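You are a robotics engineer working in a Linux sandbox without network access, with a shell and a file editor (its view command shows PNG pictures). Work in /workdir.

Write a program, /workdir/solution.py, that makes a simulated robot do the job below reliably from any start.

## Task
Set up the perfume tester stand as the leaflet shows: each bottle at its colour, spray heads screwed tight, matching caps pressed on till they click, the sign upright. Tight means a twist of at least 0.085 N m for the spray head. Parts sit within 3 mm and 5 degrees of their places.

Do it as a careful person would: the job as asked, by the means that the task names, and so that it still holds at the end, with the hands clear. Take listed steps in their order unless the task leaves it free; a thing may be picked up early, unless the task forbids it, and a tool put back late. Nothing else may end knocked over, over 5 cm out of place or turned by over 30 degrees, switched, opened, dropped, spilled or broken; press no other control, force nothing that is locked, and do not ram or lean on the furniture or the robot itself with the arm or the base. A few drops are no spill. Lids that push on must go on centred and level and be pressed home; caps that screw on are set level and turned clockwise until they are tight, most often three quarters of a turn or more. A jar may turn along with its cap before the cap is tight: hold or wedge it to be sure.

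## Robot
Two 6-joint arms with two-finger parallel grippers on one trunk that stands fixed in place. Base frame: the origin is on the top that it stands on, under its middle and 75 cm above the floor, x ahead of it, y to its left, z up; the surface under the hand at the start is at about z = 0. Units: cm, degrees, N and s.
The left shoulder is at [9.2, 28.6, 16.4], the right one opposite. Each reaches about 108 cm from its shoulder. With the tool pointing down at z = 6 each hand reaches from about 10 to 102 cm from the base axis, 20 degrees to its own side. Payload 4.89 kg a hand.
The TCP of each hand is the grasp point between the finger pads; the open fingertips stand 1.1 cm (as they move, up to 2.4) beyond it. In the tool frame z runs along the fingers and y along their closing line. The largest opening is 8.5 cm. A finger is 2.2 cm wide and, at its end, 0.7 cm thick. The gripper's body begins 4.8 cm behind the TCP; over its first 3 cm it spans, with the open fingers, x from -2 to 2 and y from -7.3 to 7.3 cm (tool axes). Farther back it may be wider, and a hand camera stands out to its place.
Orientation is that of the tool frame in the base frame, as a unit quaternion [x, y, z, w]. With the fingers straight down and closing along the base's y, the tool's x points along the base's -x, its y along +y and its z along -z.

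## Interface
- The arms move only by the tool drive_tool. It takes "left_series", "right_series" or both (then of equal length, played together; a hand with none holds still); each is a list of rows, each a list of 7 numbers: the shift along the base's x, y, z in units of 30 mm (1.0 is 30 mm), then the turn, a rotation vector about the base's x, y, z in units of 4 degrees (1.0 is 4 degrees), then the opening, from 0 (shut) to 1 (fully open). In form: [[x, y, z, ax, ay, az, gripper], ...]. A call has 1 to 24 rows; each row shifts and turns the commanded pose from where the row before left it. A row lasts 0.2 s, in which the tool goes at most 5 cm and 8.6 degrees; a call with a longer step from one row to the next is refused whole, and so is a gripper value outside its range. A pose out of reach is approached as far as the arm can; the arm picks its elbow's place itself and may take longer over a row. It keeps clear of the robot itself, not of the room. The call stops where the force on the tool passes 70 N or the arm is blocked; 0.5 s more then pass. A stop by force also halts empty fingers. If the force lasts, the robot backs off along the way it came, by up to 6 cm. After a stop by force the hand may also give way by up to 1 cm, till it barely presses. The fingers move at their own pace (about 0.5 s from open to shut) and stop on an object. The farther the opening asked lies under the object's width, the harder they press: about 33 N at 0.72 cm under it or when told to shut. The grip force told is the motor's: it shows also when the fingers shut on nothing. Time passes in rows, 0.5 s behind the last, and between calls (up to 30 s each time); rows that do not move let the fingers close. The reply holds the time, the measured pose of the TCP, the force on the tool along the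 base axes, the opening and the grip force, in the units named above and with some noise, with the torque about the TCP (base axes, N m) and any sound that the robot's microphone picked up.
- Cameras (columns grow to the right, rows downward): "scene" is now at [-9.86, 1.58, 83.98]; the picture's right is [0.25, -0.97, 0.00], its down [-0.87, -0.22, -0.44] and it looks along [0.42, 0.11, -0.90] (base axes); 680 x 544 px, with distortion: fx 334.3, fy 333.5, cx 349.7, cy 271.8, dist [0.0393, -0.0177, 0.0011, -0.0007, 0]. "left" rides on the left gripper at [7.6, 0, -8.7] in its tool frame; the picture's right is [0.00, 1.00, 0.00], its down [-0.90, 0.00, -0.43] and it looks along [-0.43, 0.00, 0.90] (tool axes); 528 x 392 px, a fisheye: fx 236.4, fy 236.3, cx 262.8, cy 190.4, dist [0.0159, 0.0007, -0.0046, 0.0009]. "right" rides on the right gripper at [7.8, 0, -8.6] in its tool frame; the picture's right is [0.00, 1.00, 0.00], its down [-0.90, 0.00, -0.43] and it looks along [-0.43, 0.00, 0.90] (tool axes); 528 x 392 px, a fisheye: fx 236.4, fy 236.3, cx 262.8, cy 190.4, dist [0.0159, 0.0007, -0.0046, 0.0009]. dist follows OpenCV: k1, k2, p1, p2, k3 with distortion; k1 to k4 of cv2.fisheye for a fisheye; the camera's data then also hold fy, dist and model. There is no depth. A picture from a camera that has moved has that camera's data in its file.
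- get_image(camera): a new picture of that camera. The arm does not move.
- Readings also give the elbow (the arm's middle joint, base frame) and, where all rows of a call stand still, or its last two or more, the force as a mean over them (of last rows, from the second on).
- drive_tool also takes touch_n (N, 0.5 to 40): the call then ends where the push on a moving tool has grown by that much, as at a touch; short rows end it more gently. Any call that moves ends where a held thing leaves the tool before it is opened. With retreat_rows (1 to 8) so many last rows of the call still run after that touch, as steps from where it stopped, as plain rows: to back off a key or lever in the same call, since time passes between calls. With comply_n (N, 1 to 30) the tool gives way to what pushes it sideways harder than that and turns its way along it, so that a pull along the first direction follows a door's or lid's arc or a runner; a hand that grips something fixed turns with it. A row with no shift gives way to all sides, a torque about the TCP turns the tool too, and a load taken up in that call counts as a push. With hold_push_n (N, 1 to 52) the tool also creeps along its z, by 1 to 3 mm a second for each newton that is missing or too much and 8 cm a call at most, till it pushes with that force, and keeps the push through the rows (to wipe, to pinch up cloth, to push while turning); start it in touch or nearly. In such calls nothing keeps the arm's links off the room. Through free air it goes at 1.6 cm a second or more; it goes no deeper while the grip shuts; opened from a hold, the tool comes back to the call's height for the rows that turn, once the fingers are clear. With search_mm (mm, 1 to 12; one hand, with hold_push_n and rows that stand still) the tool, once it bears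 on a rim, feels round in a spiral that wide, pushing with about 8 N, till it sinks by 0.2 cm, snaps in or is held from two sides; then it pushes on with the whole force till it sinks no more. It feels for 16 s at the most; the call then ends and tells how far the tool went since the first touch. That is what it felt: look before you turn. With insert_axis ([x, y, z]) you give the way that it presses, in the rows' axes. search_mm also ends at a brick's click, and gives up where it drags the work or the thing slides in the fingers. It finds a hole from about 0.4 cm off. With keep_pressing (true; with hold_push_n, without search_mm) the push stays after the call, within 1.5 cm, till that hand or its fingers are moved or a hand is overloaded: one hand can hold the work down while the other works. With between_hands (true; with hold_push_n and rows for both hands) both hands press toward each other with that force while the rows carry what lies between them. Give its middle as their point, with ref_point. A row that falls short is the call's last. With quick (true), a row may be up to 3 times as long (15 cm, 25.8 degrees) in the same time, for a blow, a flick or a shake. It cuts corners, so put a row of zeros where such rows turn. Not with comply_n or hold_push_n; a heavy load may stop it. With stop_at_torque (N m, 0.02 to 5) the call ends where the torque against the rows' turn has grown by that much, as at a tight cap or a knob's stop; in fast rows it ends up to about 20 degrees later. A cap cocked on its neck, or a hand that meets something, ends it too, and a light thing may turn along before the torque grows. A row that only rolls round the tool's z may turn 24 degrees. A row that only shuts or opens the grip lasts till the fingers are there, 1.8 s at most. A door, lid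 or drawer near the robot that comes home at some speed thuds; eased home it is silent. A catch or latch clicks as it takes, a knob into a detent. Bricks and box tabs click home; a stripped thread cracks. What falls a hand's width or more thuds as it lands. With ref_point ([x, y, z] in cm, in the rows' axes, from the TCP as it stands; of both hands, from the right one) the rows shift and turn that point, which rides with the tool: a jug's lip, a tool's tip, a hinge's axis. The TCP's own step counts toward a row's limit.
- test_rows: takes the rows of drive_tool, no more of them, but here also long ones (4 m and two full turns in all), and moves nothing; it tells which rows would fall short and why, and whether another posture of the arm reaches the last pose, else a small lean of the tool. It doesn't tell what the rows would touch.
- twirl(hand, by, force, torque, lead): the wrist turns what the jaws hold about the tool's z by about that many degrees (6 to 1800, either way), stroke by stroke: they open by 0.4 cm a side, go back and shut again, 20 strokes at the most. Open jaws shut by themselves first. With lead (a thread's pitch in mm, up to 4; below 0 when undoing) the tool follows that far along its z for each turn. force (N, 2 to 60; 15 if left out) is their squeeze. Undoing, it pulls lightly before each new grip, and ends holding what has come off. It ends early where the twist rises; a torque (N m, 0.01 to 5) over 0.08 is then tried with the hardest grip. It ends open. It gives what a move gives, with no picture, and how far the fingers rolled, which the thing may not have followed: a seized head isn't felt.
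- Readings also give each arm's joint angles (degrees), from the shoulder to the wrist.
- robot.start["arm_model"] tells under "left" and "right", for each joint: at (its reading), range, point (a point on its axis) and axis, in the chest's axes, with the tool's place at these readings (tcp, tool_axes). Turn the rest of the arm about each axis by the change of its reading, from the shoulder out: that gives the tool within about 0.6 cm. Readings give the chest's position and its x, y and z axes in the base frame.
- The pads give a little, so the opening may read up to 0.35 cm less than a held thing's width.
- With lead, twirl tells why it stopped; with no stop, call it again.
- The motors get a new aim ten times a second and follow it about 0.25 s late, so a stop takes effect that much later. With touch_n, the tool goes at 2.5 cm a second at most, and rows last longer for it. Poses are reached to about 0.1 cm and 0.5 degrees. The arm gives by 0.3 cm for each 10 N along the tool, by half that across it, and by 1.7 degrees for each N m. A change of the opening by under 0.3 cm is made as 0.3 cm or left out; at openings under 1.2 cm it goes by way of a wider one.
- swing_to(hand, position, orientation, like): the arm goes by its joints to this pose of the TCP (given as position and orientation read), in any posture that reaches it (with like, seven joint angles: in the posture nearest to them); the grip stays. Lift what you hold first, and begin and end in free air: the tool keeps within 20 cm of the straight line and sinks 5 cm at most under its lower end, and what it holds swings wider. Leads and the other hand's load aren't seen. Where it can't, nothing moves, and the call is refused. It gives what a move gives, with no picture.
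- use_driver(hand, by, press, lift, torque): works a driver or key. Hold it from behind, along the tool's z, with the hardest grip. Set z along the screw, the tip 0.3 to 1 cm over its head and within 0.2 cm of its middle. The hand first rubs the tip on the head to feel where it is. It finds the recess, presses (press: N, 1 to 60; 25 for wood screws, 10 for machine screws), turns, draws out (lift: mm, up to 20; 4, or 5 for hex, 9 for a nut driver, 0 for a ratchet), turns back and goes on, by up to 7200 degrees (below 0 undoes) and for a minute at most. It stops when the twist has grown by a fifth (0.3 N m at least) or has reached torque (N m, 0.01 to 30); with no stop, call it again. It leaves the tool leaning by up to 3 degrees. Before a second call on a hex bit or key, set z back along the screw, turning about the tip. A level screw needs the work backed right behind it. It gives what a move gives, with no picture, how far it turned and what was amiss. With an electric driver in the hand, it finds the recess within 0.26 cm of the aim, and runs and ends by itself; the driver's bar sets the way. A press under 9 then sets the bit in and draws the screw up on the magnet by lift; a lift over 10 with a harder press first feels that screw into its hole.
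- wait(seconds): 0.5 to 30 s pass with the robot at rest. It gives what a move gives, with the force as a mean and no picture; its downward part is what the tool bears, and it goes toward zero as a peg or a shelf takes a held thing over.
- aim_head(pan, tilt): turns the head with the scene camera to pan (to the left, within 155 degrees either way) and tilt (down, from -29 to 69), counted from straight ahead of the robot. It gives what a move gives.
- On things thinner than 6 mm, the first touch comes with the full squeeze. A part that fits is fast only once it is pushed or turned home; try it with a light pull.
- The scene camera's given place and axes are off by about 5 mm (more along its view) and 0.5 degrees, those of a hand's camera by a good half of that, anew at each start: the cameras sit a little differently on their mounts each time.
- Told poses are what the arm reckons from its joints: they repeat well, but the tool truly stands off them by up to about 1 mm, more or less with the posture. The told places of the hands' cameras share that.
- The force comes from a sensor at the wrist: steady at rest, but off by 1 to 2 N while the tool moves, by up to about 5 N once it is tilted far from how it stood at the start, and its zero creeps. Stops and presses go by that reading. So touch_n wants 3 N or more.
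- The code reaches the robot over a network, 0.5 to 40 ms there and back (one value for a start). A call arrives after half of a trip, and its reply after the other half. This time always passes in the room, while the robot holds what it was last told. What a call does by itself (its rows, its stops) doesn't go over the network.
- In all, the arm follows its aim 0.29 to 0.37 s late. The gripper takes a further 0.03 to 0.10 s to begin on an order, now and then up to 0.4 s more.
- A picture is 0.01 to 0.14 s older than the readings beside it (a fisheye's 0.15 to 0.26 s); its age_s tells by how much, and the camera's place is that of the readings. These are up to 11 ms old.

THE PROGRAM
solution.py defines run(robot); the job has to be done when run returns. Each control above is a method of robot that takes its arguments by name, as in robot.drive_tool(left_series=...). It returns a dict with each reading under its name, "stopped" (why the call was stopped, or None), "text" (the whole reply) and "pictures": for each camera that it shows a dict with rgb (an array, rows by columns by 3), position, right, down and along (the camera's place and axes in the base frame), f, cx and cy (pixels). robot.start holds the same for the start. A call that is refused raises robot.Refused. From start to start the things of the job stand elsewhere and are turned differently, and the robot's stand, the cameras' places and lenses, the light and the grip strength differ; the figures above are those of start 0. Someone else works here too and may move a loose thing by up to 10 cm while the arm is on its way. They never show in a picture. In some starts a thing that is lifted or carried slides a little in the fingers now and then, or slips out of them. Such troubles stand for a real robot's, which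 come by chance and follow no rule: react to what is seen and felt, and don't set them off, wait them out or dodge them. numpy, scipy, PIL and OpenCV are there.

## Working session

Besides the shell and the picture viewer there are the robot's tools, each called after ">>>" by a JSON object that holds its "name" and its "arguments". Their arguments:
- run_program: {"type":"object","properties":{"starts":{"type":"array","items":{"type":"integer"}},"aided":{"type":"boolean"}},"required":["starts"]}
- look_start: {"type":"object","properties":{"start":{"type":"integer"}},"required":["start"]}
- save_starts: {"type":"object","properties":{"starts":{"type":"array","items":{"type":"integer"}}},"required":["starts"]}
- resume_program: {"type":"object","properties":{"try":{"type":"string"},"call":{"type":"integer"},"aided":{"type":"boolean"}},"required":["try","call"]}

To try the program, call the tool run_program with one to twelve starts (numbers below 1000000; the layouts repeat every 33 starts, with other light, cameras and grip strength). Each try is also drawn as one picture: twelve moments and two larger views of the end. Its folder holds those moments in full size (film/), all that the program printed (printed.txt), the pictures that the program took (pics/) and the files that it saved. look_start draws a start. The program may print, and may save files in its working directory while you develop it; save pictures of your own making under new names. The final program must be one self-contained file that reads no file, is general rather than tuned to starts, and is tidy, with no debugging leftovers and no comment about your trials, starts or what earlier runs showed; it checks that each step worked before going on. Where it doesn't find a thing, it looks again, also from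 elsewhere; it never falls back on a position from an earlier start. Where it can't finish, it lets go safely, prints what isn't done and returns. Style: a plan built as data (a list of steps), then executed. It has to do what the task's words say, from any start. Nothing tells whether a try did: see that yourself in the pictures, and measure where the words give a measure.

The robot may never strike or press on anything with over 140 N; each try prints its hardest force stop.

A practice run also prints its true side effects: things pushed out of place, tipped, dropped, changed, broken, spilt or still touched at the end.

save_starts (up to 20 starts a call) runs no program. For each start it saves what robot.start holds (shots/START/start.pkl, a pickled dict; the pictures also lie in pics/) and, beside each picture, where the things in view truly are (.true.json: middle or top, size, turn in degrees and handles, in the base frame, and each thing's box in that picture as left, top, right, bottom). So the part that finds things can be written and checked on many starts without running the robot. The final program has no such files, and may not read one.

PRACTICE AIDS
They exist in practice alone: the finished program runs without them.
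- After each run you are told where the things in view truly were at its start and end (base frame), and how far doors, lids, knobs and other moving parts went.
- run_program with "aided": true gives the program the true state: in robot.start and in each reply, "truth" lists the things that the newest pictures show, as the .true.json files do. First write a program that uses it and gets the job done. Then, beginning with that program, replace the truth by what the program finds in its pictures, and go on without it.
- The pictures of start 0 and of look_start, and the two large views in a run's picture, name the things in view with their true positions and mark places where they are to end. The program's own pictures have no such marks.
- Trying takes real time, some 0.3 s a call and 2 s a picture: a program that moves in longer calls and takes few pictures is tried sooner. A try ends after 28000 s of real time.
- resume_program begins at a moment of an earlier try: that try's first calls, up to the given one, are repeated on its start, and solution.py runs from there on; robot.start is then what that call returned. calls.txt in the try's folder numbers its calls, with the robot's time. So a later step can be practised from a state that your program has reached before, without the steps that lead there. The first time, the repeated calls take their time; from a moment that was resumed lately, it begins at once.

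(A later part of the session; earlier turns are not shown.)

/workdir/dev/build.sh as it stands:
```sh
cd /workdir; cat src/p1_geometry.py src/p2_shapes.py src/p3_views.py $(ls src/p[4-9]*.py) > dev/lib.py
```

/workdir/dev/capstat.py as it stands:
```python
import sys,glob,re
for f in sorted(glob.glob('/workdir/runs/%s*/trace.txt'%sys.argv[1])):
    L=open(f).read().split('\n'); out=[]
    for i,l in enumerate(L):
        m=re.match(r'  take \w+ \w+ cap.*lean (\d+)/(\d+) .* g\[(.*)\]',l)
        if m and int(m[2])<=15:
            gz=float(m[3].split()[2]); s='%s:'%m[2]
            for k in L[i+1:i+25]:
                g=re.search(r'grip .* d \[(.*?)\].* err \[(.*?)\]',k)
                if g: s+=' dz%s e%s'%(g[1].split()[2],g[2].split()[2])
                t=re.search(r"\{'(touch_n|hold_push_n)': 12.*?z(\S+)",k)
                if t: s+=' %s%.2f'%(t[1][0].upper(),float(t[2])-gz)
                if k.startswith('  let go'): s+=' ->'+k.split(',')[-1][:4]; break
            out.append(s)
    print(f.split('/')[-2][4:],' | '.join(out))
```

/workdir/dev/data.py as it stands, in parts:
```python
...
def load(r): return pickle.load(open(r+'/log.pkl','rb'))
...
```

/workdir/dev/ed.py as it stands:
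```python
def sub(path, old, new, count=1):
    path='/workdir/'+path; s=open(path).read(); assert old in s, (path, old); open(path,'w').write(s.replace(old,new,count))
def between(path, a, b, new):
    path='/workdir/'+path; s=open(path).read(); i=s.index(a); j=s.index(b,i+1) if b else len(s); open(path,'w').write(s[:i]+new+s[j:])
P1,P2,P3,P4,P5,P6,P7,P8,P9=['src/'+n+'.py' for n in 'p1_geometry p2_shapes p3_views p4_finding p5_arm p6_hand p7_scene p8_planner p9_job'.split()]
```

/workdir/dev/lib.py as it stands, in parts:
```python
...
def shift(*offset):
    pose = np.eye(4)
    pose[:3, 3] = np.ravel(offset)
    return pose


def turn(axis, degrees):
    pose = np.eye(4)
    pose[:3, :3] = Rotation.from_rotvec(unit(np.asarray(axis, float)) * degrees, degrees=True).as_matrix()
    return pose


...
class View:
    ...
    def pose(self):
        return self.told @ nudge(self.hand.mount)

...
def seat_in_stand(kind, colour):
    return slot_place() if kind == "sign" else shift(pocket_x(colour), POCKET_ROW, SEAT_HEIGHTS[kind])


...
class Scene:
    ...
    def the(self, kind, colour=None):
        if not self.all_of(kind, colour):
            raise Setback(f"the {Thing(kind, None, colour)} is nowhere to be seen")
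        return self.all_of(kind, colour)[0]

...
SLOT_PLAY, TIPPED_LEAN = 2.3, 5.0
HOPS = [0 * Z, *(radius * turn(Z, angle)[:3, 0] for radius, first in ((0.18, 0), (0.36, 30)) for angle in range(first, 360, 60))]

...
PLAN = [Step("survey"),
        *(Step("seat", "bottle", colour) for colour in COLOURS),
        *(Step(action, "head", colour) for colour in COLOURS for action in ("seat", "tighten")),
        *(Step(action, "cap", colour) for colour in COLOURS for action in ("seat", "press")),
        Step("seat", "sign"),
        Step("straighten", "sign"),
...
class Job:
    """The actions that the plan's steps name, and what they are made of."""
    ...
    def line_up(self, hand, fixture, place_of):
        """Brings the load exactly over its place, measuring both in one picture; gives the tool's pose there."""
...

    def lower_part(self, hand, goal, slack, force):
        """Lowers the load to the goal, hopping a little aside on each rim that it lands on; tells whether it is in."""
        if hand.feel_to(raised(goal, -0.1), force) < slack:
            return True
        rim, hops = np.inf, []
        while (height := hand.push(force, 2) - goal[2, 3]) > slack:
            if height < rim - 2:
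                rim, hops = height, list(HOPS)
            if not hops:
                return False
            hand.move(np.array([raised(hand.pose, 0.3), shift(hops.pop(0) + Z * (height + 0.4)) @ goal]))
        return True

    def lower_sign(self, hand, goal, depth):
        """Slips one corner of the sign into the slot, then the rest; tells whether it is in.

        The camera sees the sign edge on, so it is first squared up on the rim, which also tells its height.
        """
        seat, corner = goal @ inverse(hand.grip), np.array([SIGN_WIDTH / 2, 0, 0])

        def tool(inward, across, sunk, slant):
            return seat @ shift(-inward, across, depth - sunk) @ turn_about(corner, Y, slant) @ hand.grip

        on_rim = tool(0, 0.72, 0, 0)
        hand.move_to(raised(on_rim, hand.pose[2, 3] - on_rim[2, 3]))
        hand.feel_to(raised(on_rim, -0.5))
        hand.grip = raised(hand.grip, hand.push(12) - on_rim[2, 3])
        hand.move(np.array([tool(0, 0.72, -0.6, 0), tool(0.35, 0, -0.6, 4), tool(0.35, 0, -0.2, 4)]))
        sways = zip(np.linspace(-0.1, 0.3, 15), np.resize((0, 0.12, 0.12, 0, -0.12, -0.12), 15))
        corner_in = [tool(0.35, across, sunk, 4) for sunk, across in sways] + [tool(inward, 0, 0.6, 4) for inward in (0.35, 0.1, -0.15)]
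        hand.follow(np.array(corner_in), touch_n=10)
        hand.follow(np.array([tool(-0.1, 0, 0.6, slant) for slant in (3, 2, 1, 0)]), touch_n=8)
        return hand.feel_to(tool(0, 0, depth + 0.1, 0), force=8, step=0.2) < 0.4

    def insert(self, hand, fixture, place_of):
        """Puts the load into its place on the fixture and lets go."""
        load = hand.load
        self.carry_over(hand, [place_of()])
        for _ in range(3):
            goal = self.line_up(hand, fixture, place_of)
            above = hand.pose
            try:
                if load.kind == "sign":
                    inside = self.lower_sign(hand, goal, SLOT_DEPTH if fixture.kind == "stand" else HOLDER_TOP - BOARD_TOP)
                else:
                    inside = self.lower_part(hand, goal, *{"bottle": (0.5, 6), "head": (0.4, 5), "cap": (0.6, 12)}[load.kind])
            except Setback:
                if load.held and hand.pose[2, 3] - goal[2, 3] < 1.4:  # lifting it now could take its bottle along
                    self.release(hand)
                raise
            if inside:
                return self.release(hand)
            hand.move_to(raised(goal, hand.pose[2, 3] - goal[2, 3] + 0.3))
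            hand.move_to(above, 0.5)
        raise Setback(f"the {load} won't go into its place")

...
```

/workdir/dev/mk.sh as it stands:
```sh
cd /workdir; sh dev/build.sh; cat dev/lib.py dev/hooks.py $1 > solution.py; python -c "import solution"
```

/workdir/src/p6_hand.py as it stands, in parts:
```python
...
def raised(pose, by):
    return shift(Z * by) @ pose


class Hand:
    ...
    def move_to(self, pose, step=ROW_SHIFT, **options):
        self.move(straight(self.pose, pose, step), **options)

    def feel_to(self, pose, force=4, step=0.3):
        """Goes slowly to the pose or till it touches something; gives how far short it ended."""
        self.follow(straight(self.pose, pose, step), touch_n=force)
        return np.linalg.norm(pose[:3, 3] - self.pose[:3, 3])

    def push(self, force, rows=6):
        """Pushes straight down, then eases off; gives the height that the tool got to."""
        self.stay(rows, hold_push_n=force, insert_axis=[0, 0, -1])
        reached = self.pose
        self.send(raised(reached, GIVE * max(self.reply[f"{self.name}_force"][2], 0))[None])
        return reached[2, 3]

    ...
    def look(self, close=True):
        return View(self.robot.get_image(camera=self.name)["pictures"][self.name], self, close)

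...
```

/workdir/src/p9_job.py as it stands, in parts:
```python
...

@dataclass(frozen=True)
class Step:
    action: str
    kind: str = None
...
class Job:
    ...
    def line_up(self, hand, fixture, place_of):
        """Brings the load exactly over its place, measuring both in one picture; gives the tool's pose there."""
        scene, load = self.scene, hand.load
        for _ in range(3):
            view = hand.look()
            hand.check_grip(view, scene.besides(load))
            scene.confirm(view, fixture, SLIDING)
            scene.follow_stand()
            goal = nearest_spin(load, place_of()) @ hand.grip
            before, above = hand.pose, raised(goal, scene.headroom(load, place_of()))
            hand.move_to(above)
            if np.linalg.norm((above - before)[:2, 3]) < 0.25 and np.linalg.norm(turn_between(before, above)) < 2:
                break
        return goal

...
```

```bash
cd /workdir; head -50 dev/exp8.py; grep -n "" runs/025_start169/calls.txt | sed -n '1,6p'; grep -n "t7[34][0-9]\| 74[5-9]\.\| 75[0-2]\." runs/025_start169/calls.txt | head
```

```text
def run(robot):
    import pickle,time
    scene=Scene(robot); rng=np.random.default_rng(int(abs(robot.start['left_position'][0]*1000))); out=[]; t0=time.time()
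    for h in scene.hands.values(): scene.park(h)
    while time.time()-t0<700:
        name='left' if rng.random()<0.7 else 'right'; h=scene.hands[name]; n=400
        pos=rng.uniform((12,-28,1),(46,48,32),(n,3)); lean=rng.uniform(0,75,n)*(rng.random(n)<0.85); az=rng.uniform(0,360,n); roll=rng.uniform(0,360,n)
        P=np.array([shift(p)@turn(Z,a)@turn(Y,l)@turn(Z,r)@turn(Y,180) for p,a,l,r in zip(pos,az,lean,roll)])
        w=rng.choice([3.0,4.5,8.5]); sp=h.arm.body(P,w)[2]; J=h.arm.joints(P)
        ok=(sp>-2.5)&(sp<(4 if rng.random()<0.85 else 9))&(np.abs(J[:,5])<160)&(np.abs(J[:,4]-90)<62)
        for goal in P[ok][:6]:
            wrist=goal[:3,3]-24*goal[:3,2]-h.arm.base; away=unit(wrist*(1,1,0))
            stage=shift(away*16+Z*rng.uniform(0,10))@goal
            if not h.arm.body(stage[None],w)[2][0]>2: continue
            path=h.arm.glide(h.pose,stage,True); path=np.concatenate([path[::-1][::len(path)//8+1][::-1],goal[None]])
            before=np.concatenate([h.pose[None],path[:-1]])
            rows=np.column_stack([(path-before)[:,:3,3]/3,turn_between(before,path)/4,np.full(len(path),w/8.5)])
            try: out.append((name,w,stage,goal,len(path),robot.test_rows(**{name+'_series':rows.tolist()})['text']))
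            except robot.Refused as e: print(e); return
    pickle.dump(out,open('tests.pkl','wb')); print(len(out),sum('every' in o[-1] for o in out))
1:1 1.1 s drive_tool
2:2 6.3 s drive_tool
3:3 10.1 s drive_tool
4:4 11.6 s drive_tool
5:5 13.8 s drive_tool
6:6 13.8 s get_image
236:236 746.1 s twirl
237:237 747.9 s drive_tool
```

```bash
cd /workdir/dev; python - <<'EOF'
from ed import *
between(P9,'    def lower_part(','    def lower_sign(','''    def lower_part(self, hand, goal, slack, force):
        """Lowers the load to the goal, feeling for the way in at each rim that it lands on; tells whether it is in."""
        for _ in range(2):
            hand.feel_to(raised(goal, -0.1), force)
            rim = hand.pose[2, 3] - goal[2, 3]
            height = rim if rim < slack else hand.push(force, 3, search_mm=3) - goal[2, 3]
            if height < slack or rim - height < 2:
                break
            hand.move_to(raised(goal, height + 0.5), 0.3)
        return height < slack

    def lower_cap(self, hand, goal):
        """Lowers the cap over the collar, hopping a little aside whenever it lands on its edge; tells whether it is on."""
        for hop in HOPS:
            aim = shift(hop) @ goal
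            hand.move_to(raised(aim, hand.pose[2, 3] - aim[2, 3]))
            if hand.feel_to(raised(aim, -0.1), force=8) < 0.7:
                return True
            hand.move_to(raised(hand.pose, 0.5))
        return False

''')
sub(P9,'''                else:
                    inside = self.lower_part(hand, goal, *{"bottle": (0.5, 6), "head": (0.4, 5), "cap": (0.6, 12)}[load.kind])
''','''                elif load.kind == "cap":
                    inside = self.lower_cap(hand, goal)
                else:
                    inside = self.lower_part(hand, goal, *{"bottle": (0.4, 6), "head": (0.3, 5)}[load.kind])
''')
sub(P9,'''HOPS = [0 * Z, *(radius * turn(Z, angle)[:3, 0] for radius, first in ((0.18, 0), (0.36, 30)) for angle in range(first, 360, 60))]''',
'''HOPS = [0 * Z, *(0.24 * turn(Z, angle)[:3, 0] for angle in range(0, 360, 60))]''')
sub(P6,'''    def push(self, force, rows=6):''','''    def push(self, force, rows=6, **options):''')
sub(P6,'''insert_axis=[0, 0, -1])''','''insert_axis=[0, 0, -1], **options)''')
EOF
cat > short.py <<'EOF'

# experiment: one bottle, head and cap; the cap is lowered again and again with its aim off
PLAN[:]=[s for s in PLAN if s.action=='survey' or s.colour=='pink']
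_lc=Job.lower_cap; _rng=np.random.default_rng(int(_tm.time()*1e6)%1000)
def _off_lc(self,hand,goal):
    above=hand.pose
    for r in (0.12,0.18,0.22,0.26,0.3,0.3,0.35,0.35,0.4):
        off=r*turn(Z,_rng.uniform(0,360))[:3,0]; print('   off',r,off.round(2),'goal z%.2f'%goal[2,3])
        ok=_lc(self,hand,shift(off)@goal); print('   ->',ok,'z%.2f'%(hand.pose[2,3]-goal[2,3]),(hand.pose-goal)[:2,3].round(2))
        hand.move_to(raised(goal,hand.pose[2,3]-goal[2,3]+0.3)); hand.move_to(above,0.5)
        v=hand.look(); print('   truth',[(t['name'][:12],np.round(t['centre'],2).tolist()) for t in v.truth if t['name'].startswith('pink')])
        goal=self.line_up(hand,self.scene.the('stand'),lambda: self.scene.the('stand').pose@seat_in_stand('cap','pink'))
    return _lc(self,hand,goal)
Job.lower_cap=_off_lc
EOF
sh mk.sh dev/short.py; grep -n "def push" -A6 ../src/p6_hand.py
```

```text
88:    def push(self, force, rows=6, **options):
89-        """Pushes straight down, then eases off; gives the height that the tool got to."""
90-        self.stay(rows, hold_push_n=force, insert_axis=[0, 0, -1], **options)
91-        reached = self.pose
92-        self.send(raised(reached, GIVE * max(self.reply[f"{self.name}_force"][2], 0))[None])
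93-        return reached[2, 3]
94-
```

>>> {"name": "run_program", "arguments": {"starts": [169,173], "aided": true}}

```text
start 169: the program ran to its end; ended at 1405 s after 1075 calls; force stops 0; side effects: none; picture: runs/027_start169/film.png
truly, at the start (base frame, cm): tester stand middle [28.5, -9.3, 1.8], turned -29.0 degrees; pink rose tester middle [28.0, 20.4, 4.6], turned -90.0 degrees; yellow lemon tester middle [28.7, 38.2, 4.6], turned 153.0 degrees; blue ocean tester middle [28.0, 13.2, 4.6], turned -90.0 degrees; green mint tester middle [26.3, 30.0, 4.6], turned 79.0 degrees; scent sign middle [40.5, 31.0, 8.3], turned -90.0 degrees; spray head middle [37.1, 39.5, 1.2], turned -108.0 degrees; pink tester cap middle [21.3, 27.6, 2.7], turned -90.0 degrees; spray head middle [34.8, 27.6, 5.0], turned -90.0 degrees; yellow tester cap middle [18.6, 6.9, 1.9], turned 72.0 degrees; spray head middle [38.0, 21.2, 2.0], turned 20.0 degrees; blue tester cap middle [21.3, 34.8, 2.7], turned -90.0 degrees; spray head middle [37.7, 9.4, 2.0], turned 103.0 degrees; green tester cap middle [21.3, 20.4, 2.7], turned -90.0 degrees; perfume bottle trigger middle [66.2, -13.8, 2.9], turned to -0.0 degrees (shut 0.0, open 16.0); tester stand leaflet middle [55.3, 14.8, 13.3], turned -92.0 degrees
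truly, at the end (base frame, cm): tester stand middle [28.5, -9.4, 1.8], turned -29.0 degrees; pink rose tester middle [19.5, -5.9, 5.0], turned -119.0 degrees; yellow lemon tester middle [28.7, 38.2, 4.6], turned 153.0 degrees; blue ocean tester middle [28.0, 13.2, 4.6], turned -90.0 degrees; green mint tester middle [26.3, 30.0, 4.6], turned 79.0 degrees; scent sign middle [40.5, 31.0, 8.3], turned -90.0 degrees; spray head middle [37.1, 39.5, 1.2], turned -108.0 degrees; pink tester cap middle [19.5, -5.9, 9.3], turned -40.0 degrees; yellow tester cap middle [18.6, 6.9, 1.9], turned 72.0 degrees; spray head middle [38.0, 21.2, 2.0], turned 20.0 degrees; blue tester cap middle [21.3, 34.8, 2.7], turned -90.0 degrees; spray head middle [37.7, 9.4, 2.0], turned 103.0 degrees; green tester cap middle [21.3, 20.4, 2.7], turned -90.0 degrees; tester stand leaflet middle [55.3, 14.8, 13.3], turned -92.0 degrees; folded sweatshirt middle [87.4, 28.6, 13.8], turned -101.0 degrees
truly, parts that move: perfume bottle trigger turns from 0 (shut) to 16 (open) degrees: -0 at the start, -0 to -0 on the way, -0 at the end
seat the pink cap: the pink cap won't go into its place
The tester stand is set up.
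END t1405/w1869

start 173: the program ran to its end; ended at 459 s after 260 calls; force stops 0; side effects: none; picture: runs/027_start173/film.png
truly, at the start (base frame, cm): tester stand middle [27.1, -12.0, 1.8], turned -166.0 degrees; pink rose tester middle [28.0, 20.4, 4.6], turned -90.0 degrees; yellow lemon tester middle [27.8, 37.9, 4.6], turned 139.0 degrees; blue ocean tester middle [25.4, 3.9, 1.8], turned 153.0 degrees; green mint tester middle [28.0, 27.6, 4.6], turned -90.0 degrees; scent sign middle [40.6, 31.0, 8.3], turned -90.0 degrees; spray head middle [34.8, 34.8, 5.0], turned -90.0 degrees; pink tester cap middle [21.3, 27.6, 2.7], turned -90.0 degrees; spray head middle [32.2, 25.5, 2.0], turned 0.0 degrees; yellow tester cap middle [20.1, 11.7, 2.7], turned -69.0 degrees; spray head middle [34.8, 20.4, 5.0], turned -90.0 degrees; blue tester cap middle [21.3, 34.8, 2.7], turned -90.0 degrees; spray head middle [36.0, 1.2, 1.2], turned 98.0 degrees; green tester cap middle [21.3, 20.4, 2.7], turned -90.0 degrees; perfume bottle trigger middle [66.2, -13.8, 2.9], turned to -0.0 degrees (shut 0.0, open 16.0); tester stand leaflet middle [56.1, 17.2, 13.3], turned -91.0 degrees
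truly, at the end (base frame, cm): tester stand middle [27.1, -12.0, 1.8], turned -166.0 degrees; pink rose tester middle [36.0, -8.5, 5.0], turned -166.0 degrees; yellow lemon tester middle [27.8, 37.9, 4.6], turned 139.0 degrees; blue ocean tester middle [25.4, 3.9, 1.8], turned 153.0 degrees; green mint tester middle [28.0, 27.6, 4.6], turned -90.0 degrees; scent sign middle [40.5, 31.0, 8.3], turned -90.0 degrees; spray head middle [34.8, 34.8, 5.0], turned -90.0 degrees; pink tester cap middle [36.0, -8.5, 9.3], turned -121.0 degrees; spray head middle [32.0, 28.5, 2.0], turned 0.0 degrees; yellow tester cap middle [20.1, 11.7, 2.7], turned -69.0 degrees; blue tester cap middle [21.3, 34.8, 2.7], turned -90.0 degrees; spray head middle [36.0, 1.2, 1.2], turned 98.0 degrees; green tester cap middle [21.3, 20.4, 2.7], turned -90.0 degrees; tester stand leaflet middle [56.1, 17.2, 13.3], turned -91.0 degrees; folded sweatshirt middle [87.4, 28.6, 13.8], turned -101.0 degrees
truly, parts that move: perfume bottle trigger turns from 0 (shut) to 16 (open) degrees: -0 at the start, -0 to -0 on the way, -0 at the end
seat the pink cap: the spray head isn't where it was
The tester stand is set up.
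END t459/w607
```

```bash
cd /workdir; for r in 173 169; do echo == $r; sed -n '/## seat the pink cap/,$p' runs/027_start$r/trace.txt | grep -v "   v" | sed -e "s/row.*//" -e "s/{'touch_n': 8}//" | cut -c1-150 | head -90; done
```

```text
== 173
## seat the pink cap t206/w251
seat the pink cap: the spray head isn't where it was
## surveyed t228/w286 v 23 missing [] sign 1 seated 2
## seat the pink cap t228/w286
  take left pink cap(21.50,27.48,2.71|0) lean 15/15 w3.3 o4.7 g[0.5 0.  4.2]
   off 0.12 [-0.08 -0.09  0.  ] goal z11.63
   -> True z0.07 [-0.04 -0.08]
   truth [('pink rose te', [36.1, -8.5, 5.0]), ('pink tester ', [36.1, -8.6, 13.6])]
   off 0.18 [ 0.18 -0.02  0.  ] goal z11.61
   . 267.1  z12.69 F [0.2, -1.1, 1.3] 
   . 270.6  z12.77 F [-0.7, -0.1, 0.8] 
   . 273.8  z13.30 F [0.4, -0.9, 1.1] 
   . 277.4  z13.32 F [0.3, -0.5, 0.1] 
   . 281.3  z12.72 F [0.0, -0.3, 1.0] 
   . 284.9  z12.66 F [0.2, -0.7, 1.5] 
   . 288.4  z12.58 F [0.0, -0.4, 0.4] 
   -> False z1.49 [ 0.23 -0.23]
   truth [('pink rose te', [36.1, -8.5, 5.0]), ('pink tester ', [36.1, -8.5, 13.7])]
   off 0.22 [ 0.02 -0.22  0.  ] goal z11.59
   . 297.8  z12.73 F [0.3, -0.3, 0.2] 
   . 301.4  z12.60 F [0.4, -0.7, 1.7] 
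   . 304.9  z12.80 F [0.3, -0.5, 0.8] 
   . 308.6  z12.81 F [0.0, -0.6, 1.7] 
   . 312.2  z12.82 F [1.1, -0.3, 1.1] 
   . 315.4  z13.30 F [0.1, -0.5, 0.5] 
   . 318.9  z13.23 F [-0.4, -0.5, 0.8] 
   -> False z2.12 [ 0.16 -0.48]
   truth [('pink rose te', [36.1, -8.5, 5.0]), ('pink tester ', [36.1, -8.5, 13.7])]
   off 0.26 [ 0.16 -0.21  0.  ] goal z12.37
   . 328.4  z13.10 F [-0.3, -0.5, 0.1] 
   . 332.0  z13.08 F [-0.4, 0.0, 0.2] 
   -> True z-0.09 [ 0.19 -0.04]
   truth [('pink rose te', [36.1, -8.5, 5.0]), ('pink tester ', [36.1, -8.4, 13.7])]
   off 0.3 [ 0.2  -0.23  0.  ] goal z12.35
   -> True z-0.12 [ 0.14 -0.22]
   truth [('pink rose te', [36.1, -8.5, 5.0]), ('pink tester ', [36.0, -8.4, 13.6])]
   off 0.3 [-0.27 -0.14  0.  ] goal z12.35
   . 354.2  z13.44 F [0.3, -1.0, 0.6] 
   . 358.3  z12.77 F [-0.2, -0.6, 1.1] 
   -> True z0.42 [-0.02 -0.12]
   truth [('pink rose te', [36.1, -8.5, 5.0]), ('pink tester ', [36.1, -8.5, 13.7])]
   off 0.35 [0.33 0.13 0.  ] goal z12.34
   . 367.0  z13.19 F [-0.1, -0.9, 1.0] 
   . 370.5  z13.23 F [0.4, -0.6, 1.0] 
   . 374.0  z13.39 F [0.6, -0.5, 0.8] 
   . 377.5  z13.37 F [0.4, -0.3, 0.9] 
   -> True z-0.10 [0.08 0.08]
   truth [('pink rose te', [36.1, -8.5, 5.0]), ('pink tester ', [36.0, -8.4, 13.7])]
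   off 0.35 [-0.23  0.26  0.  ] goal z12.32
   . 390.3  z13.47 F [0.0, 0.1, 1.1] 
   . 393.9  z13.44 F [-0.3, 0.1, 1.3] 
   . 397.2  z13.48 F [0.4, 0.0, 0.9] 
   . 400.8  z13.47 F [0.1, -0.5, 1.5] 
   . 404.3  z13.46 F [-0.2, 0.2, 1.7] 
   . 407.9  z13.47 F [0.3, -0.1, 1.1] 
   . 411.9  z12.79 F [0.3, -0.8, 1.2] 
   -> True z0.47 [-0.06  0.03]
   truth [('pink rose te', [36.0, -8.5, 5.0]), ('pink tester ', [36.0, -8.5, 13.6])]
   off 0.4 [ 0.38 -0.12  0.  ] goal z12.31
   . 420.8  z13.04 F [0.3, -0.7, 0.3] 
   . 424.3  z13.11 F [0.1, -0.3, 0.4] 
   . 427.8  z13.17 F [0.0, -0.8, 1.2] 
   . 431.8  z12.53 F [0.3, -1.0, 1.1] 
   -> True z0.22 [0.2  0.03]
   truth [('pink rose te', [36.1, -8.5, 5.0]), ('pink tester ', [36.0, -8.5, 13.7])]
   . 441.1  z12.75 F [0.7, -0.4, -0.3] 
  let go pink cap(36.24,-8.70,9.77|0)
## press the pink cap t444/w592
   . 451.0 {'touch_n': 4} z13.74 F [0.0, -1.1, 1.7] 
   . 452.9 {'hold_push_n': 15} z13.61 F [-2.5, 1.5, 15.2] heard: snap snap
The tester stand is set up.
END t459/w607
== 169
## seat the pink cap t203/w236
  take left pink cap(21.27,27.61,2.70|0) lean 15/15 w3.3 o4.7 g[0.5 0.  4.2]
   off 0.12 [ 0.12 -0.01  0.  ] goal z11.61
   . 224.9  z12.67 F [1.6, -0.1, -0.5] 
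   . 228.2  z12.78 F [0.8, -0.3, 0.8] 
   . 231.8  z12.72 F [1.2, -1.2, 0.4] 
   . 235.3  z12.70 F [1.7, -0.7, -0.1] 
   . 238.6  z12.72 F [3.0, 1.1, -0.4] 
   . 242.1  z12.67 F [1.7, 0.1, -0.4] 
   . 245.4  z12.92 F [1.7, 0.2, -0.4] 
   -> False z1.86 [ 0.22 -0.23]
   truth [('pink rose te', [19.5, -5.8, 5.0]), ('pink tester ', [19.6, -5.7, 13.4])]
   off 0.18 [0.13 0.13 0.  ] goal z11.60
   . 254.2  z13.46 F [1.6, -0.3, -0.1] 
   . 257.8  z13.44 F [1.9, -0.3, 0.1] 
   . 261.2  z13.45 F [1.7, 0.2, 0.0] 
   . 265.2  z12.86 F [1.5, -1.6, 1.0] 
   . 269.6  z11.84 F [1.4, 0.2, 0.7] 
   -> True z0.24 [-0.07  0.11]
   truth [('pink rose te', [19.5, -5.7, 5.0]), ('pink tester ', [19.6, -5.8, 13.4])]
   off 0.22 [-0.01 -0.22  0.  ] goal z11.60
   . 278.0  z13.40 F [1.2, -0.1, 0.1] 
   . 281.4  z13.42 F [1.7, -0.5, 0.4] 
   . 285.2  z12.81 F [0.9, 0.3, 0.8] 
   . 288.8  z12.84 F [1.7, -0.5, -0.2] 
   . 293.0  z11.87 F [2.3, 0.9, 0.5] 
   -> True z0.27 [-0.15 -0.17]
   truth [('pink rose te', [19.5, -5.7, 5.0]), ('pink tester ', [19.7, -5.7, 13.2])]
   off 0.26 [-0.12  0.23  0.  ] goal z11.61
   . 302.4  z12.05 F [1.2, 0.6, 3.0] 
   -> True z0.44 [-0.15  0.2 ]
   truth [('pink rose te', [19.5, -5.8, 5.0]), ('pink tester ', [19.6, -5.8, 13.2])]
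   off 0.3 [-0.3   0.01  0.  ] goal z11.61
   . 311.1  z13.04 F [1.5, 0.0, 0.4] 
   . 314.6  z13.06 F [1.0, 0.2, 0.3] 
   . 318.7  z12.04 F [1.1, -0.8, 1.5] 
   -> True z0.43 [-0.17  0.2 ]
   truth [('pink rose te', [19.5, -5.8, 5.0]), ('pink tester ', [19.7, -5.8, 13.3])]
   off 0.3 [ 0.05 -0.3   0.  ] goal z11.62
   . 326.9  z13.67 F [2.0, -1.4, 0.3] 
   . 330.4  z13.64 F [1.9, -0.7, -0.3] 
   . 333.8  z13.63 F [1.7, -0.1, 0.7] 
   . 337.7  z13.03 F [1.2, -0.3, 0.2] 
   . 341.1  z13.12 F [1.7, 0.2, -0.3] 
   . 344.2  z13.41 F [2.0, 0.0, -1.1] 
   . 347.8  z13.57 F [1.5, -0.1, 0.4] 
   -> False z2.52 [ 0.14 -0.5 ]
   truth [('pink rose te', [19.6, -5.7, 5.0]), ('pink tester ', [19.7, -5.7, 13.2])]
   off 0.35 [-0.21 -0.28  0.  ] goal z11.62
   . 356.0  z13.62 F [1.4, -0.7, 0.0] 
   . 359.4  z13.56 F [1.7, 0.1, 0.1] 
   . 363.3  z12.98 F [1.0, -0.1, 0.6] 
   . 366.8  z13.01 F [1.8, -0.1, 0.2] 
   . 370.1  z13.05 F [2.0, -0.6, -0.2] 
   . 373.3  z13.46 F [3.0, 1.5, 0.6] 
   . 376.8  z13.55 F [1.4, -0.7, 0.3] 
   -> False z2.46 [-0.02 -0.5 ]
   truth [('pink rose te', [19.5, -5.8, 5.0]), ('pink tester ', [19.6, -5.7, 13.2])]
   off 0.35 [ 0.35 -0.05  0.  ] goal z11.63
   . 385.0  z13.62 F [2.0, -0.4, -0.3] 
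   . 388.5  z13.60 F [1.5, -0.8, 0.0] 
   . 391.9  z13.63 F [1.4, -0.8, 0.0] 
   . 395.7  z12.99 F [0.7, -0.2, 0.5] 
   . 399.2  z12.96 F [0.9, -0.5, 0.4] 
   . 402.6  z12.98 F [0.7, -0.6, 0.0] 
   . 406.1  z13.03 F [1.1, -0.7, 0.3] 
   -> False z1.93 [ 0.47 -0.26]
   truth [('pink rose te', [19.4, -5.8, 5.0]), ('pink tester ', [19.6, -5.6, 13.2])]
   off 0.4 [ 0.16 -0.37  0.  ] goal z11.64
   . 415.9  z13.49 F [1.2, -0.6, 0.9] 
   . 419.3  z13.54 F [1.8, -0.6, 0.1] 
   . 422.8  z13.44 F [1.5, 0.1, 0.0] 
   . 426.7  z12.84 F [1.4, 0.2, -0.7] 
   . 430.3  z12.87 F [1.1, 0.7, 0.4] 
   . 433.7  z12.91 F [1.5, 0.1, -1.3] 
   . 437.0  z13.23 F [1.4, -0.4, -1.4] 
   -> False z2.09 [ 0.23 -0.61]
   truth [('pink rose te', [19.5, -5.8, 5.0]), ('pink tester ', [19.5, -5.4, 13.3])]
   . 446.6  z13.77 F [1.0, -0.2, -0.1] 
   . 450.1  z13.75 F [2.4, -0.5, 0.3] 
   . 453.6  z13.77 F [1.5, -0.6, 0.2] 
   . 457.1  z13.78 F [1.8, -0.3, 0.5] 
   . 460.6  z13.76 F [1.9, -0.4, 0.0] 
   . 464.2  z13.71 F [1.6, -0.5, -0.9] 
   . 468.1  z13.08 F [1.0, -0.4, -1.1] 
   off 0.12 [ 0.08 -0.09  0.  ] goal z11.65
   . 478.0  z13.14 F [1.3, -0.6, 0.3] 
   . 481.5  z13.07 F [1.8, -1.0, -0.2] 
   . 484.9  z13.18 F [2.7, -2.1, 1.4] 
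   . 488.5  z13.23 F [1.6, -1.5, 0.9] 
```

```bash
cd /workdir; for r in 022 023 024 025; do python dev/capstat.py $r; done 2>/dev/null | sed -e 's/ dz[-0-9.]* e[-0-9.]*//g' | cut -c1-210; sed -n '/## seat the pink cap/,$p' runs/027_start169/trace.txt | grep "grip" | cut -c1-150 | head -24
```

```text
start101 0: ->1.98
start102 15: T8.39 H7.48 ->9.41 | 0: ->9.40 | 15: ->9.47 | 0: T8.52 H7.55 ->9.46
start108 
start109 15: T8.57 H7.49 ->9.44 | 0: T7.55 ->9.50 | 0: T8.45 H7.53 ->9.49 | 0: T8.42 H7.52 ->9.43
start110 
start113 
start116 
start119 15: T7.58 ->9.45 | 0: T7.35 ->9.18 | 15: T7.48 ->9.42 | 0: T7.62 ->9.51
start120 15: T8.61 H7.66 ->9.58 | 0: ->9.46 | 15: ->9.44 | 0: T8.45 H7.45 ->9.36
start131 15: ->9.51 | 0: ->9.48 | 15: T8.38 H7.50 ->9.64 | 0: ->9.43
start108 
start113 
start101 15: ->9.45 | 0: T8.35 H7.31 ->9.20 | 0: ->9.36 | 0: ->9.49
start108 15: ->9.46 | 0: ->9.41 | 0: ->9.46 | 0: ->9.47
start110 
start113 
start116 15: ->9.53 | 0: ->9.48 | 0: T8.35 H7.40 ->9.40 | 0: T8.44 H7.53 ->9.46
start119 
start145 15: T8.54 H7.52 ->9.43 | 0: T7.55 ->9.42 | 0: T7.50 ->9.41 | 0: T8.50 H7.50 ->9.41
start148 
start150 
start159 15: ->9.45 | 0: T8.88 H7.90 ->9.34 | 15: T8.49 H7.51 ->9.41 | 0: T8.50 H7.51 ->9.36
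start160 15: T8.47 H7.54 ->9.45 | 0: T8.52 H7.37 ->9.28 | 0: ->9.38 | 0: T8.47 H7.38 ->9.29
start163 
start108 15: T8.39 H7.46 ->9.42 | 0: ->9.45 | 15: T8.27 H7.57 ->9.62 | 0: ->9.40
start110 
start113 15: ->9.48 | 0: T8.53 H7.53 ->9.53 | 15: ->9.58 | 0: ->9.47
start119 15: ->9.48 | 0: ->9.43 | 15: ->9.44 | 0: T8.58 H7.62 ->9.52
start145 15: ->9.37 | 0: ->9.43 | 0: ->9.37 | 0: T8.37 H7.37 ->9.40
start148 15: T7.53 ->9.46 | 0: ->9.46 | 0: ->9.45 | 0: T8.47 H7.49 ->9.53
start150 15: ->9.49 | 0: T8.44 H7.46 ->9.40 | 15: ->9.37 | 0: ->9.43
start163 15: T8.66 H7.72 ->9.64 | 0: ->9.41 | 15: ->9.49 | 0: ->9.48
start165 
start166 15: ->9.45 | 0: ->9.42 | 15: T8.56 H7.61 ->9.51 | 0: ->9.44
start169 15: T8.55 H8.50 T11.18 H9.83 ->9.25
start170 15: T8.47 H7.47 ->9.45 | 0: ->9.36 | 0: T8.49 H7.50 ->9.38 | 0: ->9.43
   v16 grip pink cap d [ 0.04 -0.01 -0.02] [0.  0.1 0. ] s0.45 err [-0.1   0.09  0.06]
   v18 grip pink cap d [0.05 0.05 0.  ] [0. 0. 0.] s0.51 err [0.02 0.08 0.11]
   v20 grip pink cap d [ 0.01 -0.01  0.  ] [-0.  0. -0.] s0.52 err [-0.02  0.09  0.11]
   v22 grip pink cap d [0.06 0.   0.02] [-0. -0. -0.] s0.52 err [-0.04  0.19  0.28]
   v24 grip pink cap d [ 0.04 -0.02  0.01] [-0.  0. -0.] s0.52 err [-0.06  0.22  0.34]
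   v26 grip pink cap d [-0.02  0.02  0.01] [0. 0. 0.] s0.51 err [-0.07  0.22  0.3 ]
   v28 grip pink cap d [ 0.02 -0.02  0.  ] [-0.  0. -0.] s0.55 err [-0.06  0.13  0.26]
   v30 grip pink cap d [0.01 0.   0.02] [-0.  0. -0.] s0.54 err [0.   0.13 0.25]
   v32 grip pink cap d [0.01 0.   0.01] [-0. -0. -0.] s0.51 err [-0.09  0.11  0.25]
   v33 grip pink cap d [-0.01 -0.01 -0.  ] [-0.  0. -0.] s0.45 err [-0.05  0.1   0.25]
   v35 grip pink cap d [0.07 0.01 0.01] [-0.  0. -0.] s0.45 err [-0.04  0.01  0.22]
   v36 grip pink cap d [0.01 0.01 0.  ] [-0.  0. -0.] s0.46 err [0.01 0.06 0.17]
   v37 grip pink cap d [-0. -0.  0.] [-0.  0. -0.] s0.46 err [0.04 0.02 0.21]
   v38 grip pink cap d [-0.04 -0.    0.01] [-0.  0. -0.] s0.44 err [ 0.03 -0.02  0.2 ]
   v40 grip pink cap d [ 0.01 -0.01 -0.  ] [-0.   0.1 -0. ] s0.44 err [0.06 0.06 0.18]
   v42 grip pink cap d [-0.   -0.01 -0.01] [-0.  0. -0.] s0.44 err [-0.01  0.07  0.2 ]
   v44 grip pink cap d [ 0.   -0.01 -0.  ] [-0.   0.1 -0. ] s0.46 err [-0.    0.07  0.16]
   v46 grip pink cap d [-0.    0.01 -0.  ] [-0.  0. -0.] s0.45 err [0.03 0.   0.16]
   v48 grip pink cap d [-0.01  0.    0.  ] [-0.  0. -0.] s0.45 err [0.03 0.   0.17]
   v50 grip pink cap d [ 0.04 -0.02 -0.  ] [-0.   0.1 -0. ] s0.49 err [ 0.05 -0.02  0.17]
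   v52 grip pink cap d [ 0.03 -0.01 -0.01] [-0.  0. -0.] s0.43 err [-0.05  0.    0.22]
   v54 grip pink cap d [ 0.01  0.   -0.01] [-0.   0.1 -0. ] s0.46 err [-0.02  0.03  0.24]
   v56 grip pink cap d [0.06 0.01 0.01] [-0.  0. -0.] s0.47 err [-0.1   0.11  0.39]
   v57 grip pink cap d [ 0.03 -0.02  0.  ] [-0.  0. -0.] s0.47 err [-0.08  0.09  0.39]
```

```bash
cd /workdir/dev; python - <<'EOF'
from ed import *
between(P9,'    def lower_cap(','    def lower_sign(','')
sub(P9,'''                elif load.kind == "cap":
                    inside = self.lower_cap(hand, goal)
''','')
sub(P9,'''inside = self.lower_part(hand, goal, *{"bottle": (0.4, 6), "head": (0.3, 5)}[load.kind])''','''inside = self.lower_part(hand, goal, search)''')
sub(P9,'''        for _ in range(3):
            goal = self.line_up(hand, fixture, place_of)''','''        for search in (3, 5, 6):
            goal = self.line_up(hand, fixture, place_of)''')
sub(P9,'''    def lower_part(self, hand, goal, slack, force):
        """Lowers the load to the goal, feeling for the way in at each rim that it lands on; tells whether it is in."""
''','''    def lower_part(self, hand, goal, search):
        """Lowers the load to the goal, feeling round by so many mm on each rim that it lands on; tells whether it is in."""
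        slack, force = {"bottle": (0.4, 6), "head": (0.3, 5), "cap": (0.6, 12)}[hand.load.kind]
''')
sub(P9,'search_mm=3','search_mm=search')
between(P9,'HOPS = ','\n\n@dataclass','')
EOF
cat > short.py <<'EOF'

# experiment: one bottle, head and cap; the cap is lowered again and again with its aim off
PLAN[:]=[s for s in PLAN if s.action=='survey' or s.colour=='pink']
_lc=Job.lower_part; _rng=np.random.default_rng(int(_tm.time()*1e6)%1000)
def _off_lc(self,hand,goal,search):
    above=hand.pose; kind=hand.load.kind
    if kind=='cap' and not hasattr(self,'tried'):
      self.tried=1
      for r,s in ((0.25,5),(0.25,3),(0.3,6),(0.3,5),(0.3,3),(0.35,6),(0.35,5)):
        off=r*turn(Z,_rng.uniform(0,360))[:3,0]; print('   off',r,s,off.round(2),'goal z%.2f'%goal[2,3]); aim=shift(off)@goal
        hand.move_to(shift(off)@hand.pose)
        ok=_lc(self,hand,aim,s); print('   ->',ok,'z%.2f'%(hand.pose[2,3]-goal[2,3]),(hand.pose-goal)[:2,3].round(2))
        hand.move_to(raised(goal if ok else aim,hand.pose[2,3]-goal[2,3]+0.3)); hand.move_to(above,0.5)
        v=hand.look(); print('   truth',[(t['name'][:12],np.round(t['centre'],2).tolist()) for t in v.truth if t['name'].startswith('pink')])
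        goal=self.line_up(hand,self.scene.the('stand'),lambda: self.scene.the('stand').pose@seat_in_stand('cap','pink'))
    return _lc(self,hand,goal,search)
Job.lower_part=_off_lc
EOF
sh mk.sh dev/short.py; sed -n 1,14p ../src/p9_job.py
```

```text
# ---------------------------------------------------------------------------------- the job

TIGHT_HEAD_HEIGHT, TIGHTENING_TORQUE, THREAD_PITCH = 2.8, 0.11, 2.5
LEAST_TURN, MOST_TURN = 300, 1400
SLOT_PLAY, TIPPED_LEAN = 2.3, 5.0


@dataclass(frozen=True)
class Step:
    action: str
    kind: str = None
    colour: str = None

    def __str__(self):
```

>>> {"name": "run_program", "arguments": {"starts": [169,172,177,180], "aided": true}}

```text
start 169: the program ran to its end; ended at 420 s after 158 calls; force stops 0; side effects: none; picture: runs/028_start169/film.png
truly, at the start (base frame, cm): tester stand middle [28.5, -9.3, 1.8], turned -29.0 degrees; pink rose tester middle [28.0, 20.4, 4.6], turned -90.0 degrees; yellow lemon tester middle [28.7, 38.2, 4.6], turned 153.0 degrees; blue ocean tester middle [28.0, 13.2, 4.6], turned -90.0 degrees; green mint tester middle [26.3, 30.0, 4.6], turned 79.0 degrees; scent sign middle [40.5, 31.0, 8.3], turned -90.0 degrees; spray head middle [37.1, 39.5, 1.2], turned -108.0 degrees; pink tester cap middle [21.3, 27.6, 2.7], turned -90.0 degrees; spray head middle [34.8, 27.6, 5.0], turned -90.0 degrees; yellow tester cap middle [18.6, 6.9, 1.9], turned 72.0 degrees; spray head middle [38.0, 21.2, 2.0], turned 20.0 degrees; blue tester cap middle [21.3, 34.8, 2.7], turned -90.0 degrees; spray head middle [37.7, 9.4, 2.0], turned 103.0 degrees; green tester cap middle [21.3, 20.4, 2.7], turned -90.0 degrees; perfume bottle trigger middle [66.2, -13.8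, 2.9], turned to -0.0 degrees (shut 0.0, open 16.0); tester stand leaflet middle [55.3, 14.8, 13.3], turned -92.0 degrees
truly, at the end (base frame, cm): tester stand middle [28.5, -9.3, 1.8], turned -29.0 degrees; pink rose tester middle [19.6, -5.7, 5.0], turned -119.0 degrees; yellow lemon tester middle [28.7, 38.2, 4.6], turned 153.0 degrees; blue ocean tester middle [28.0, 13.2, 4.6], turned -90.0 degrees; green mint tester middle [26.3, 30.0, 4.6], turned 79.0 degrees; scent sign middle [40.5, 31.0, 8.3], turned -90.0 degrees; spray head middle [37.1, 39.5, 1.2], turned -108.0 degrees; pink tester cap middle [19.6, -5.7, 9.3], turned 13.0 degrees; yellow tester cap middle [18.6, 6.9, 1.9], turned 72.0 degrees; spray head middle [38.0, 21.2, 2.0], turned 20.0 degrees; blue tester cap middle [21.3, 34.8, 2.7], turned -90.0 degrees; spray head middle [37.7, 9.4, 2.0], turned 103.0 degrees; green tester cap middle [21.3, 20.4, 2.7], turned -90.0 degrees; tester stand leaflet middle [55.3, 14.8, 13.3], turned -92.0 degrees; folded sweatshirt middle [87.4, 28.6, 13.8], turned -101.0 degrees
truly, parts that move: perfume bottle trigger turns from 0 (shut) to 16 (open) degrees: -0 at the start, -0 to -0 on the way, -0 at the end
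The tester stand is set up.
END t420/w570

start 172: the program ran to its end; ended at 426 s after 174 calls; force stops 0; side effects: none; picture: runs/028_start172/film.png
truly, at the start (base frame, cm): tester stand middle [29.0, -12.2, 1.8], turned -159.0 degrees; pink rose tester middle [26.7, 20.0, 4.6], turned -15.0 degrees; yellow lemon tester middle [29.2, 44.7, 1.8], turned -105.0 degrees; blue ocean tester middle [28.0, 13.2, 4.6], turned -90.0 degrees; green mint tester middle [27.3, 31.6, 4.6], turned -105.0 degrees; scent sign middle [40.5, 31.0, 8.3], turned -90.0 degrees; spray head middle [43.5, 46.0, 1.2], turned 16.0 degrees; pink tester cap middle [21.3, 27.6, 2.7], turned -90.0 degrees; spray head middle [34.8, 27.6, 5.0], turned -90.0 degrees; yellow tester cap middle [21.3, 13.2, 2.7], turned -90.0 degrees; spray head middle [34.8, 20.4, 5.0], turned -90.0 degrees; blue tester cap middle [21.3, 34.8, 2.7], turned -90.0 degrees; spray head middle [38.0, 14.8, 2.0], turned 11.0 degrees; green tester cap middle [21.3, 20.4, 2.7], turned -90.0 degrees; perfume bottle trigger middle [66.2, -13.8, 2.9], turned to -0.0 degrees (shut 0.0, open 16.0); tester stand leaflet middle [55.6, 16.3, 13.3], turned -92.0 degrees
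truly, at the end (base frame, cm): tester stand middle [29.0, -12.2, 1.8], turned -159.0 degrees; pink rose tester middle [37.5, -7.6, 5.0], turned -69.0 degrees; yellow lemon tester middle [29.2, 44.7, 1.8], turned -105.0 degrees; blue ocean tester middle [28.0, 13.2, 4.6], turned -90.0 degrees; green mint tester middle [27.3, 31.6, 4.6], turned -105.0 degrees; scent sign middle [40.5, 31.0, 8.3], turned -90.0 degrees; spray head middle [43.5, 46.0, 1.2], turned 16.0 degrees; pink tester cap middle [37.5, -7.6, 9.3], turned -53.0 degrees; spray head middle [34.8, 27.6, 5.0], turned -90.0 degrees; yellow tester cap middle [21.3, 13.2, 2.7], turned -90.0 degrees; blue tester cap middle [21.3, 34.8, 2.7], turned -90.0 degrees; spray head middle [38.0, 14.8, 2.0], turned 11.0 degrees; green tester cap middle [21.3, 20.4, 2.7], turned -90.0 degrees; tester stand leaflet middle [55.6, 16.3, 13.3], turned -92.0 degrees
truly, parts that move: perfume bottle trigger turns from 0 (shut) to 16 (open) degrees: -0 at the start, -0 to -0 on the way, -0 at the end
seat the pink cap: the pink cap isn't where it was
The tester stand is set up.
END t426/w546

start 177: the program ran to its end; ended at 388 s after 162 calls; force stops 0; side effects: none; picture: runs/028_start177/film.png
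truly, at the start (base frame, cm): tester stand middle [27.5, -10.6, 1.8], turned -51.0 degrees; pink rose tester middle [28.0, 20.4, 4.6], turned -90.0 degrees; yellow lemon tester middle [26.1, 33.1, 4.6], turned -116.0 degrees; blue ocean tester middle [29.7, 10.1, 4.6], turned -65.0 degrees; green mint tester middle [28.0, 27.6, 4.6], turned -90.0 degrees; scent sign middle [40.5, 31.0, 8.3], turned -90.0 degrees; spray head middle [37.1, 40.3, 1.2], turned 94.0 degrees; pink tester cap middle [21.3, 27.6, 2.7], turned -90.0 degrees; spray head middle [34.8, 27.6, 5.0], turned -90.0 degrees; yellow tester cap middle [19.1, 13.1, 2.7], turned 103.0 degrees; spray head middle [34.8, 20.4, 5.0], turned -90.0 degrees; blue tester cap middle [20.6, 42.6, 1.6], turned -177.0 degrees; spray head middle [38.7, 7.5, 1.2], turned -104.0 degrees; green tester cap middle [21.3, 20.4, 2.7], turned -90.0 degrees; tester stand leaflet middle [54.7, 15.5, 13.3], turned -91.0 degrees; tester parts board middle [30.5, 24.0, 2.9], turned -90.0 degrees
truly, at the end (base frame, cm): tester stand middle [27.5, -10.6, 1.8], turned -51.0 degrees; pink rose tester middle [20.6, -3.9, 5.0], turned -141.0 degrees; yellow lemon tester middle [26.1, 33.1, 4.6], turned -116.0 degrees; blue ocean tester middle [29.7, 10.1, 4.6], turned -65.0 degrees; green mint tester middle [28.0, 27.6, 4.6], turned -90.0 degrees; scent sign middle [40.5, 31.0, 8.3], turned -90.0 degrees; spray head middle [37.1, 40.3, 1.2], turned 94.0 degrees; pink tester cap middle [20.6, -3.9, 9.3], turned -33.0 degrees; spray head middle [34.8, 27.6, 5.0], turned -90.0 degrees; yellow tester cap middle [19.1, 13.1, 2.7], turned 103.0 degrees; spray head middle [38.7, 7.5, 1.2], turned -104.0 degrees; green tester cap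 middle [21.3, 20.4, 2.7], turned -90.0 degrees; tester stand leaflet middle [54.7, 15.5, 13.3], turned -91.0 degrees; folded sweatshirt middle [87.4, 28.6, 13.8], turned -101.0 degrees
The tester stand is set up.
END t388/w517

start 180: the program ran to its end; ended at 400 s after 159 calls; force stops 0; side effects: none; picture: runs/028_start180/film.png
truly, at the start (base frame, cm): tester stand middle [25.6, -11.2, 1.8], turned -100.0 degrees; pink rose tester middle [27.3, 20.1, 4.6], turned -90.0 degrees; yellow lemon tester middle [27.3, 34.5, 4.6], turned -90.0 degrees; blue ocean tester middle [26.1, 12.5, 4.6], turned 122.0 degrees; green mint tester middle [27.3, 27.3, 4.6], turned -90.0 degrees; scent sign middle [39.8, 30.7, 8.3], turned -90.0 degrees; spray head middle [38.2, 41.2, 1.0], turned -17.0 degrees; pink tester cap middle [20.6, 27.3, 2.7], turned -90.0 degrees; spray head middle [34.1, 27.3, 5.0], turned -90.0 degrees; yellow tester cap middle [20.6, 12.9, 2.7], turned -90.0 degrees; spray head middle [37.0, 19.8, 2.0], turned 5.0 degrees; blue tester cap middle [20.6, 34.5, 2.7], turned -90.0 degrees; spray head middle [32.1, 8.5, 2.0], turned -158.0 degrees; green tester cap middle [20.6, 20.1, 2.7], turned -90.0 degrees; tester stand leaflet middle [55.9, 18.5, 13.3], turned -88.0 degrees; perfume bottle trigger middle [66.2, -13.8, 2.9], turned to -0.0 degrees (shut 0.0, open 16.0)
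truly, at the end (base frame, cm): tester stand middle [25.6, -11.2, 1.8], turned -100.0 degrees; pink rose tester middle [26.1, -1.6, 5.0], turned -100.0 degrees; yellow lemon tester middle [27.3, 34.5, 4.6], turned -90.0 degrees; blue ocean tester middle [26.1, 12.5, 4.6], turned 122.0 degrees; green mint tester middle [27.3, 27.3, 4.6], turned -90.0 degrees; scent sign middle [39.8, 30.7, 8.3], turned -90.0 degrees; spray head middle [38.2, 41.2, 1.0], turned -17.0 degrees; pink tester cap middle [26.1, -1.6, 9.3], turned -127.0 degrees; yellow tester cap middle [20.6, 12.9, 2.7], turned -90.0 degrees; spray head middle [37.0, 19.8, 2.0], turned 5.0 degrees; blue tester cap middle [20.6, 34.5, 2.7], turned -90.0 degrees; spray head middle [32.1, 8.5, 2.0], turned -158.0 degrees; green tester cap middle [20.6, 20.1, 2.7], turned -90.0 degrees; tester stand leaflet middle [55.9, 18.5, 13.3], turned -88.0 degrees; folded sweatshirt middle [87.4, 28.6, 13.8], turned -101.0 degrees
truly, parts that move: perfume bottle trigger turns from 0 (shut) to 16 (open) degrees: -0 at the start, -0 to -0 on the way, -0 at the end
The tester stand is set up.
END t400/w533
```

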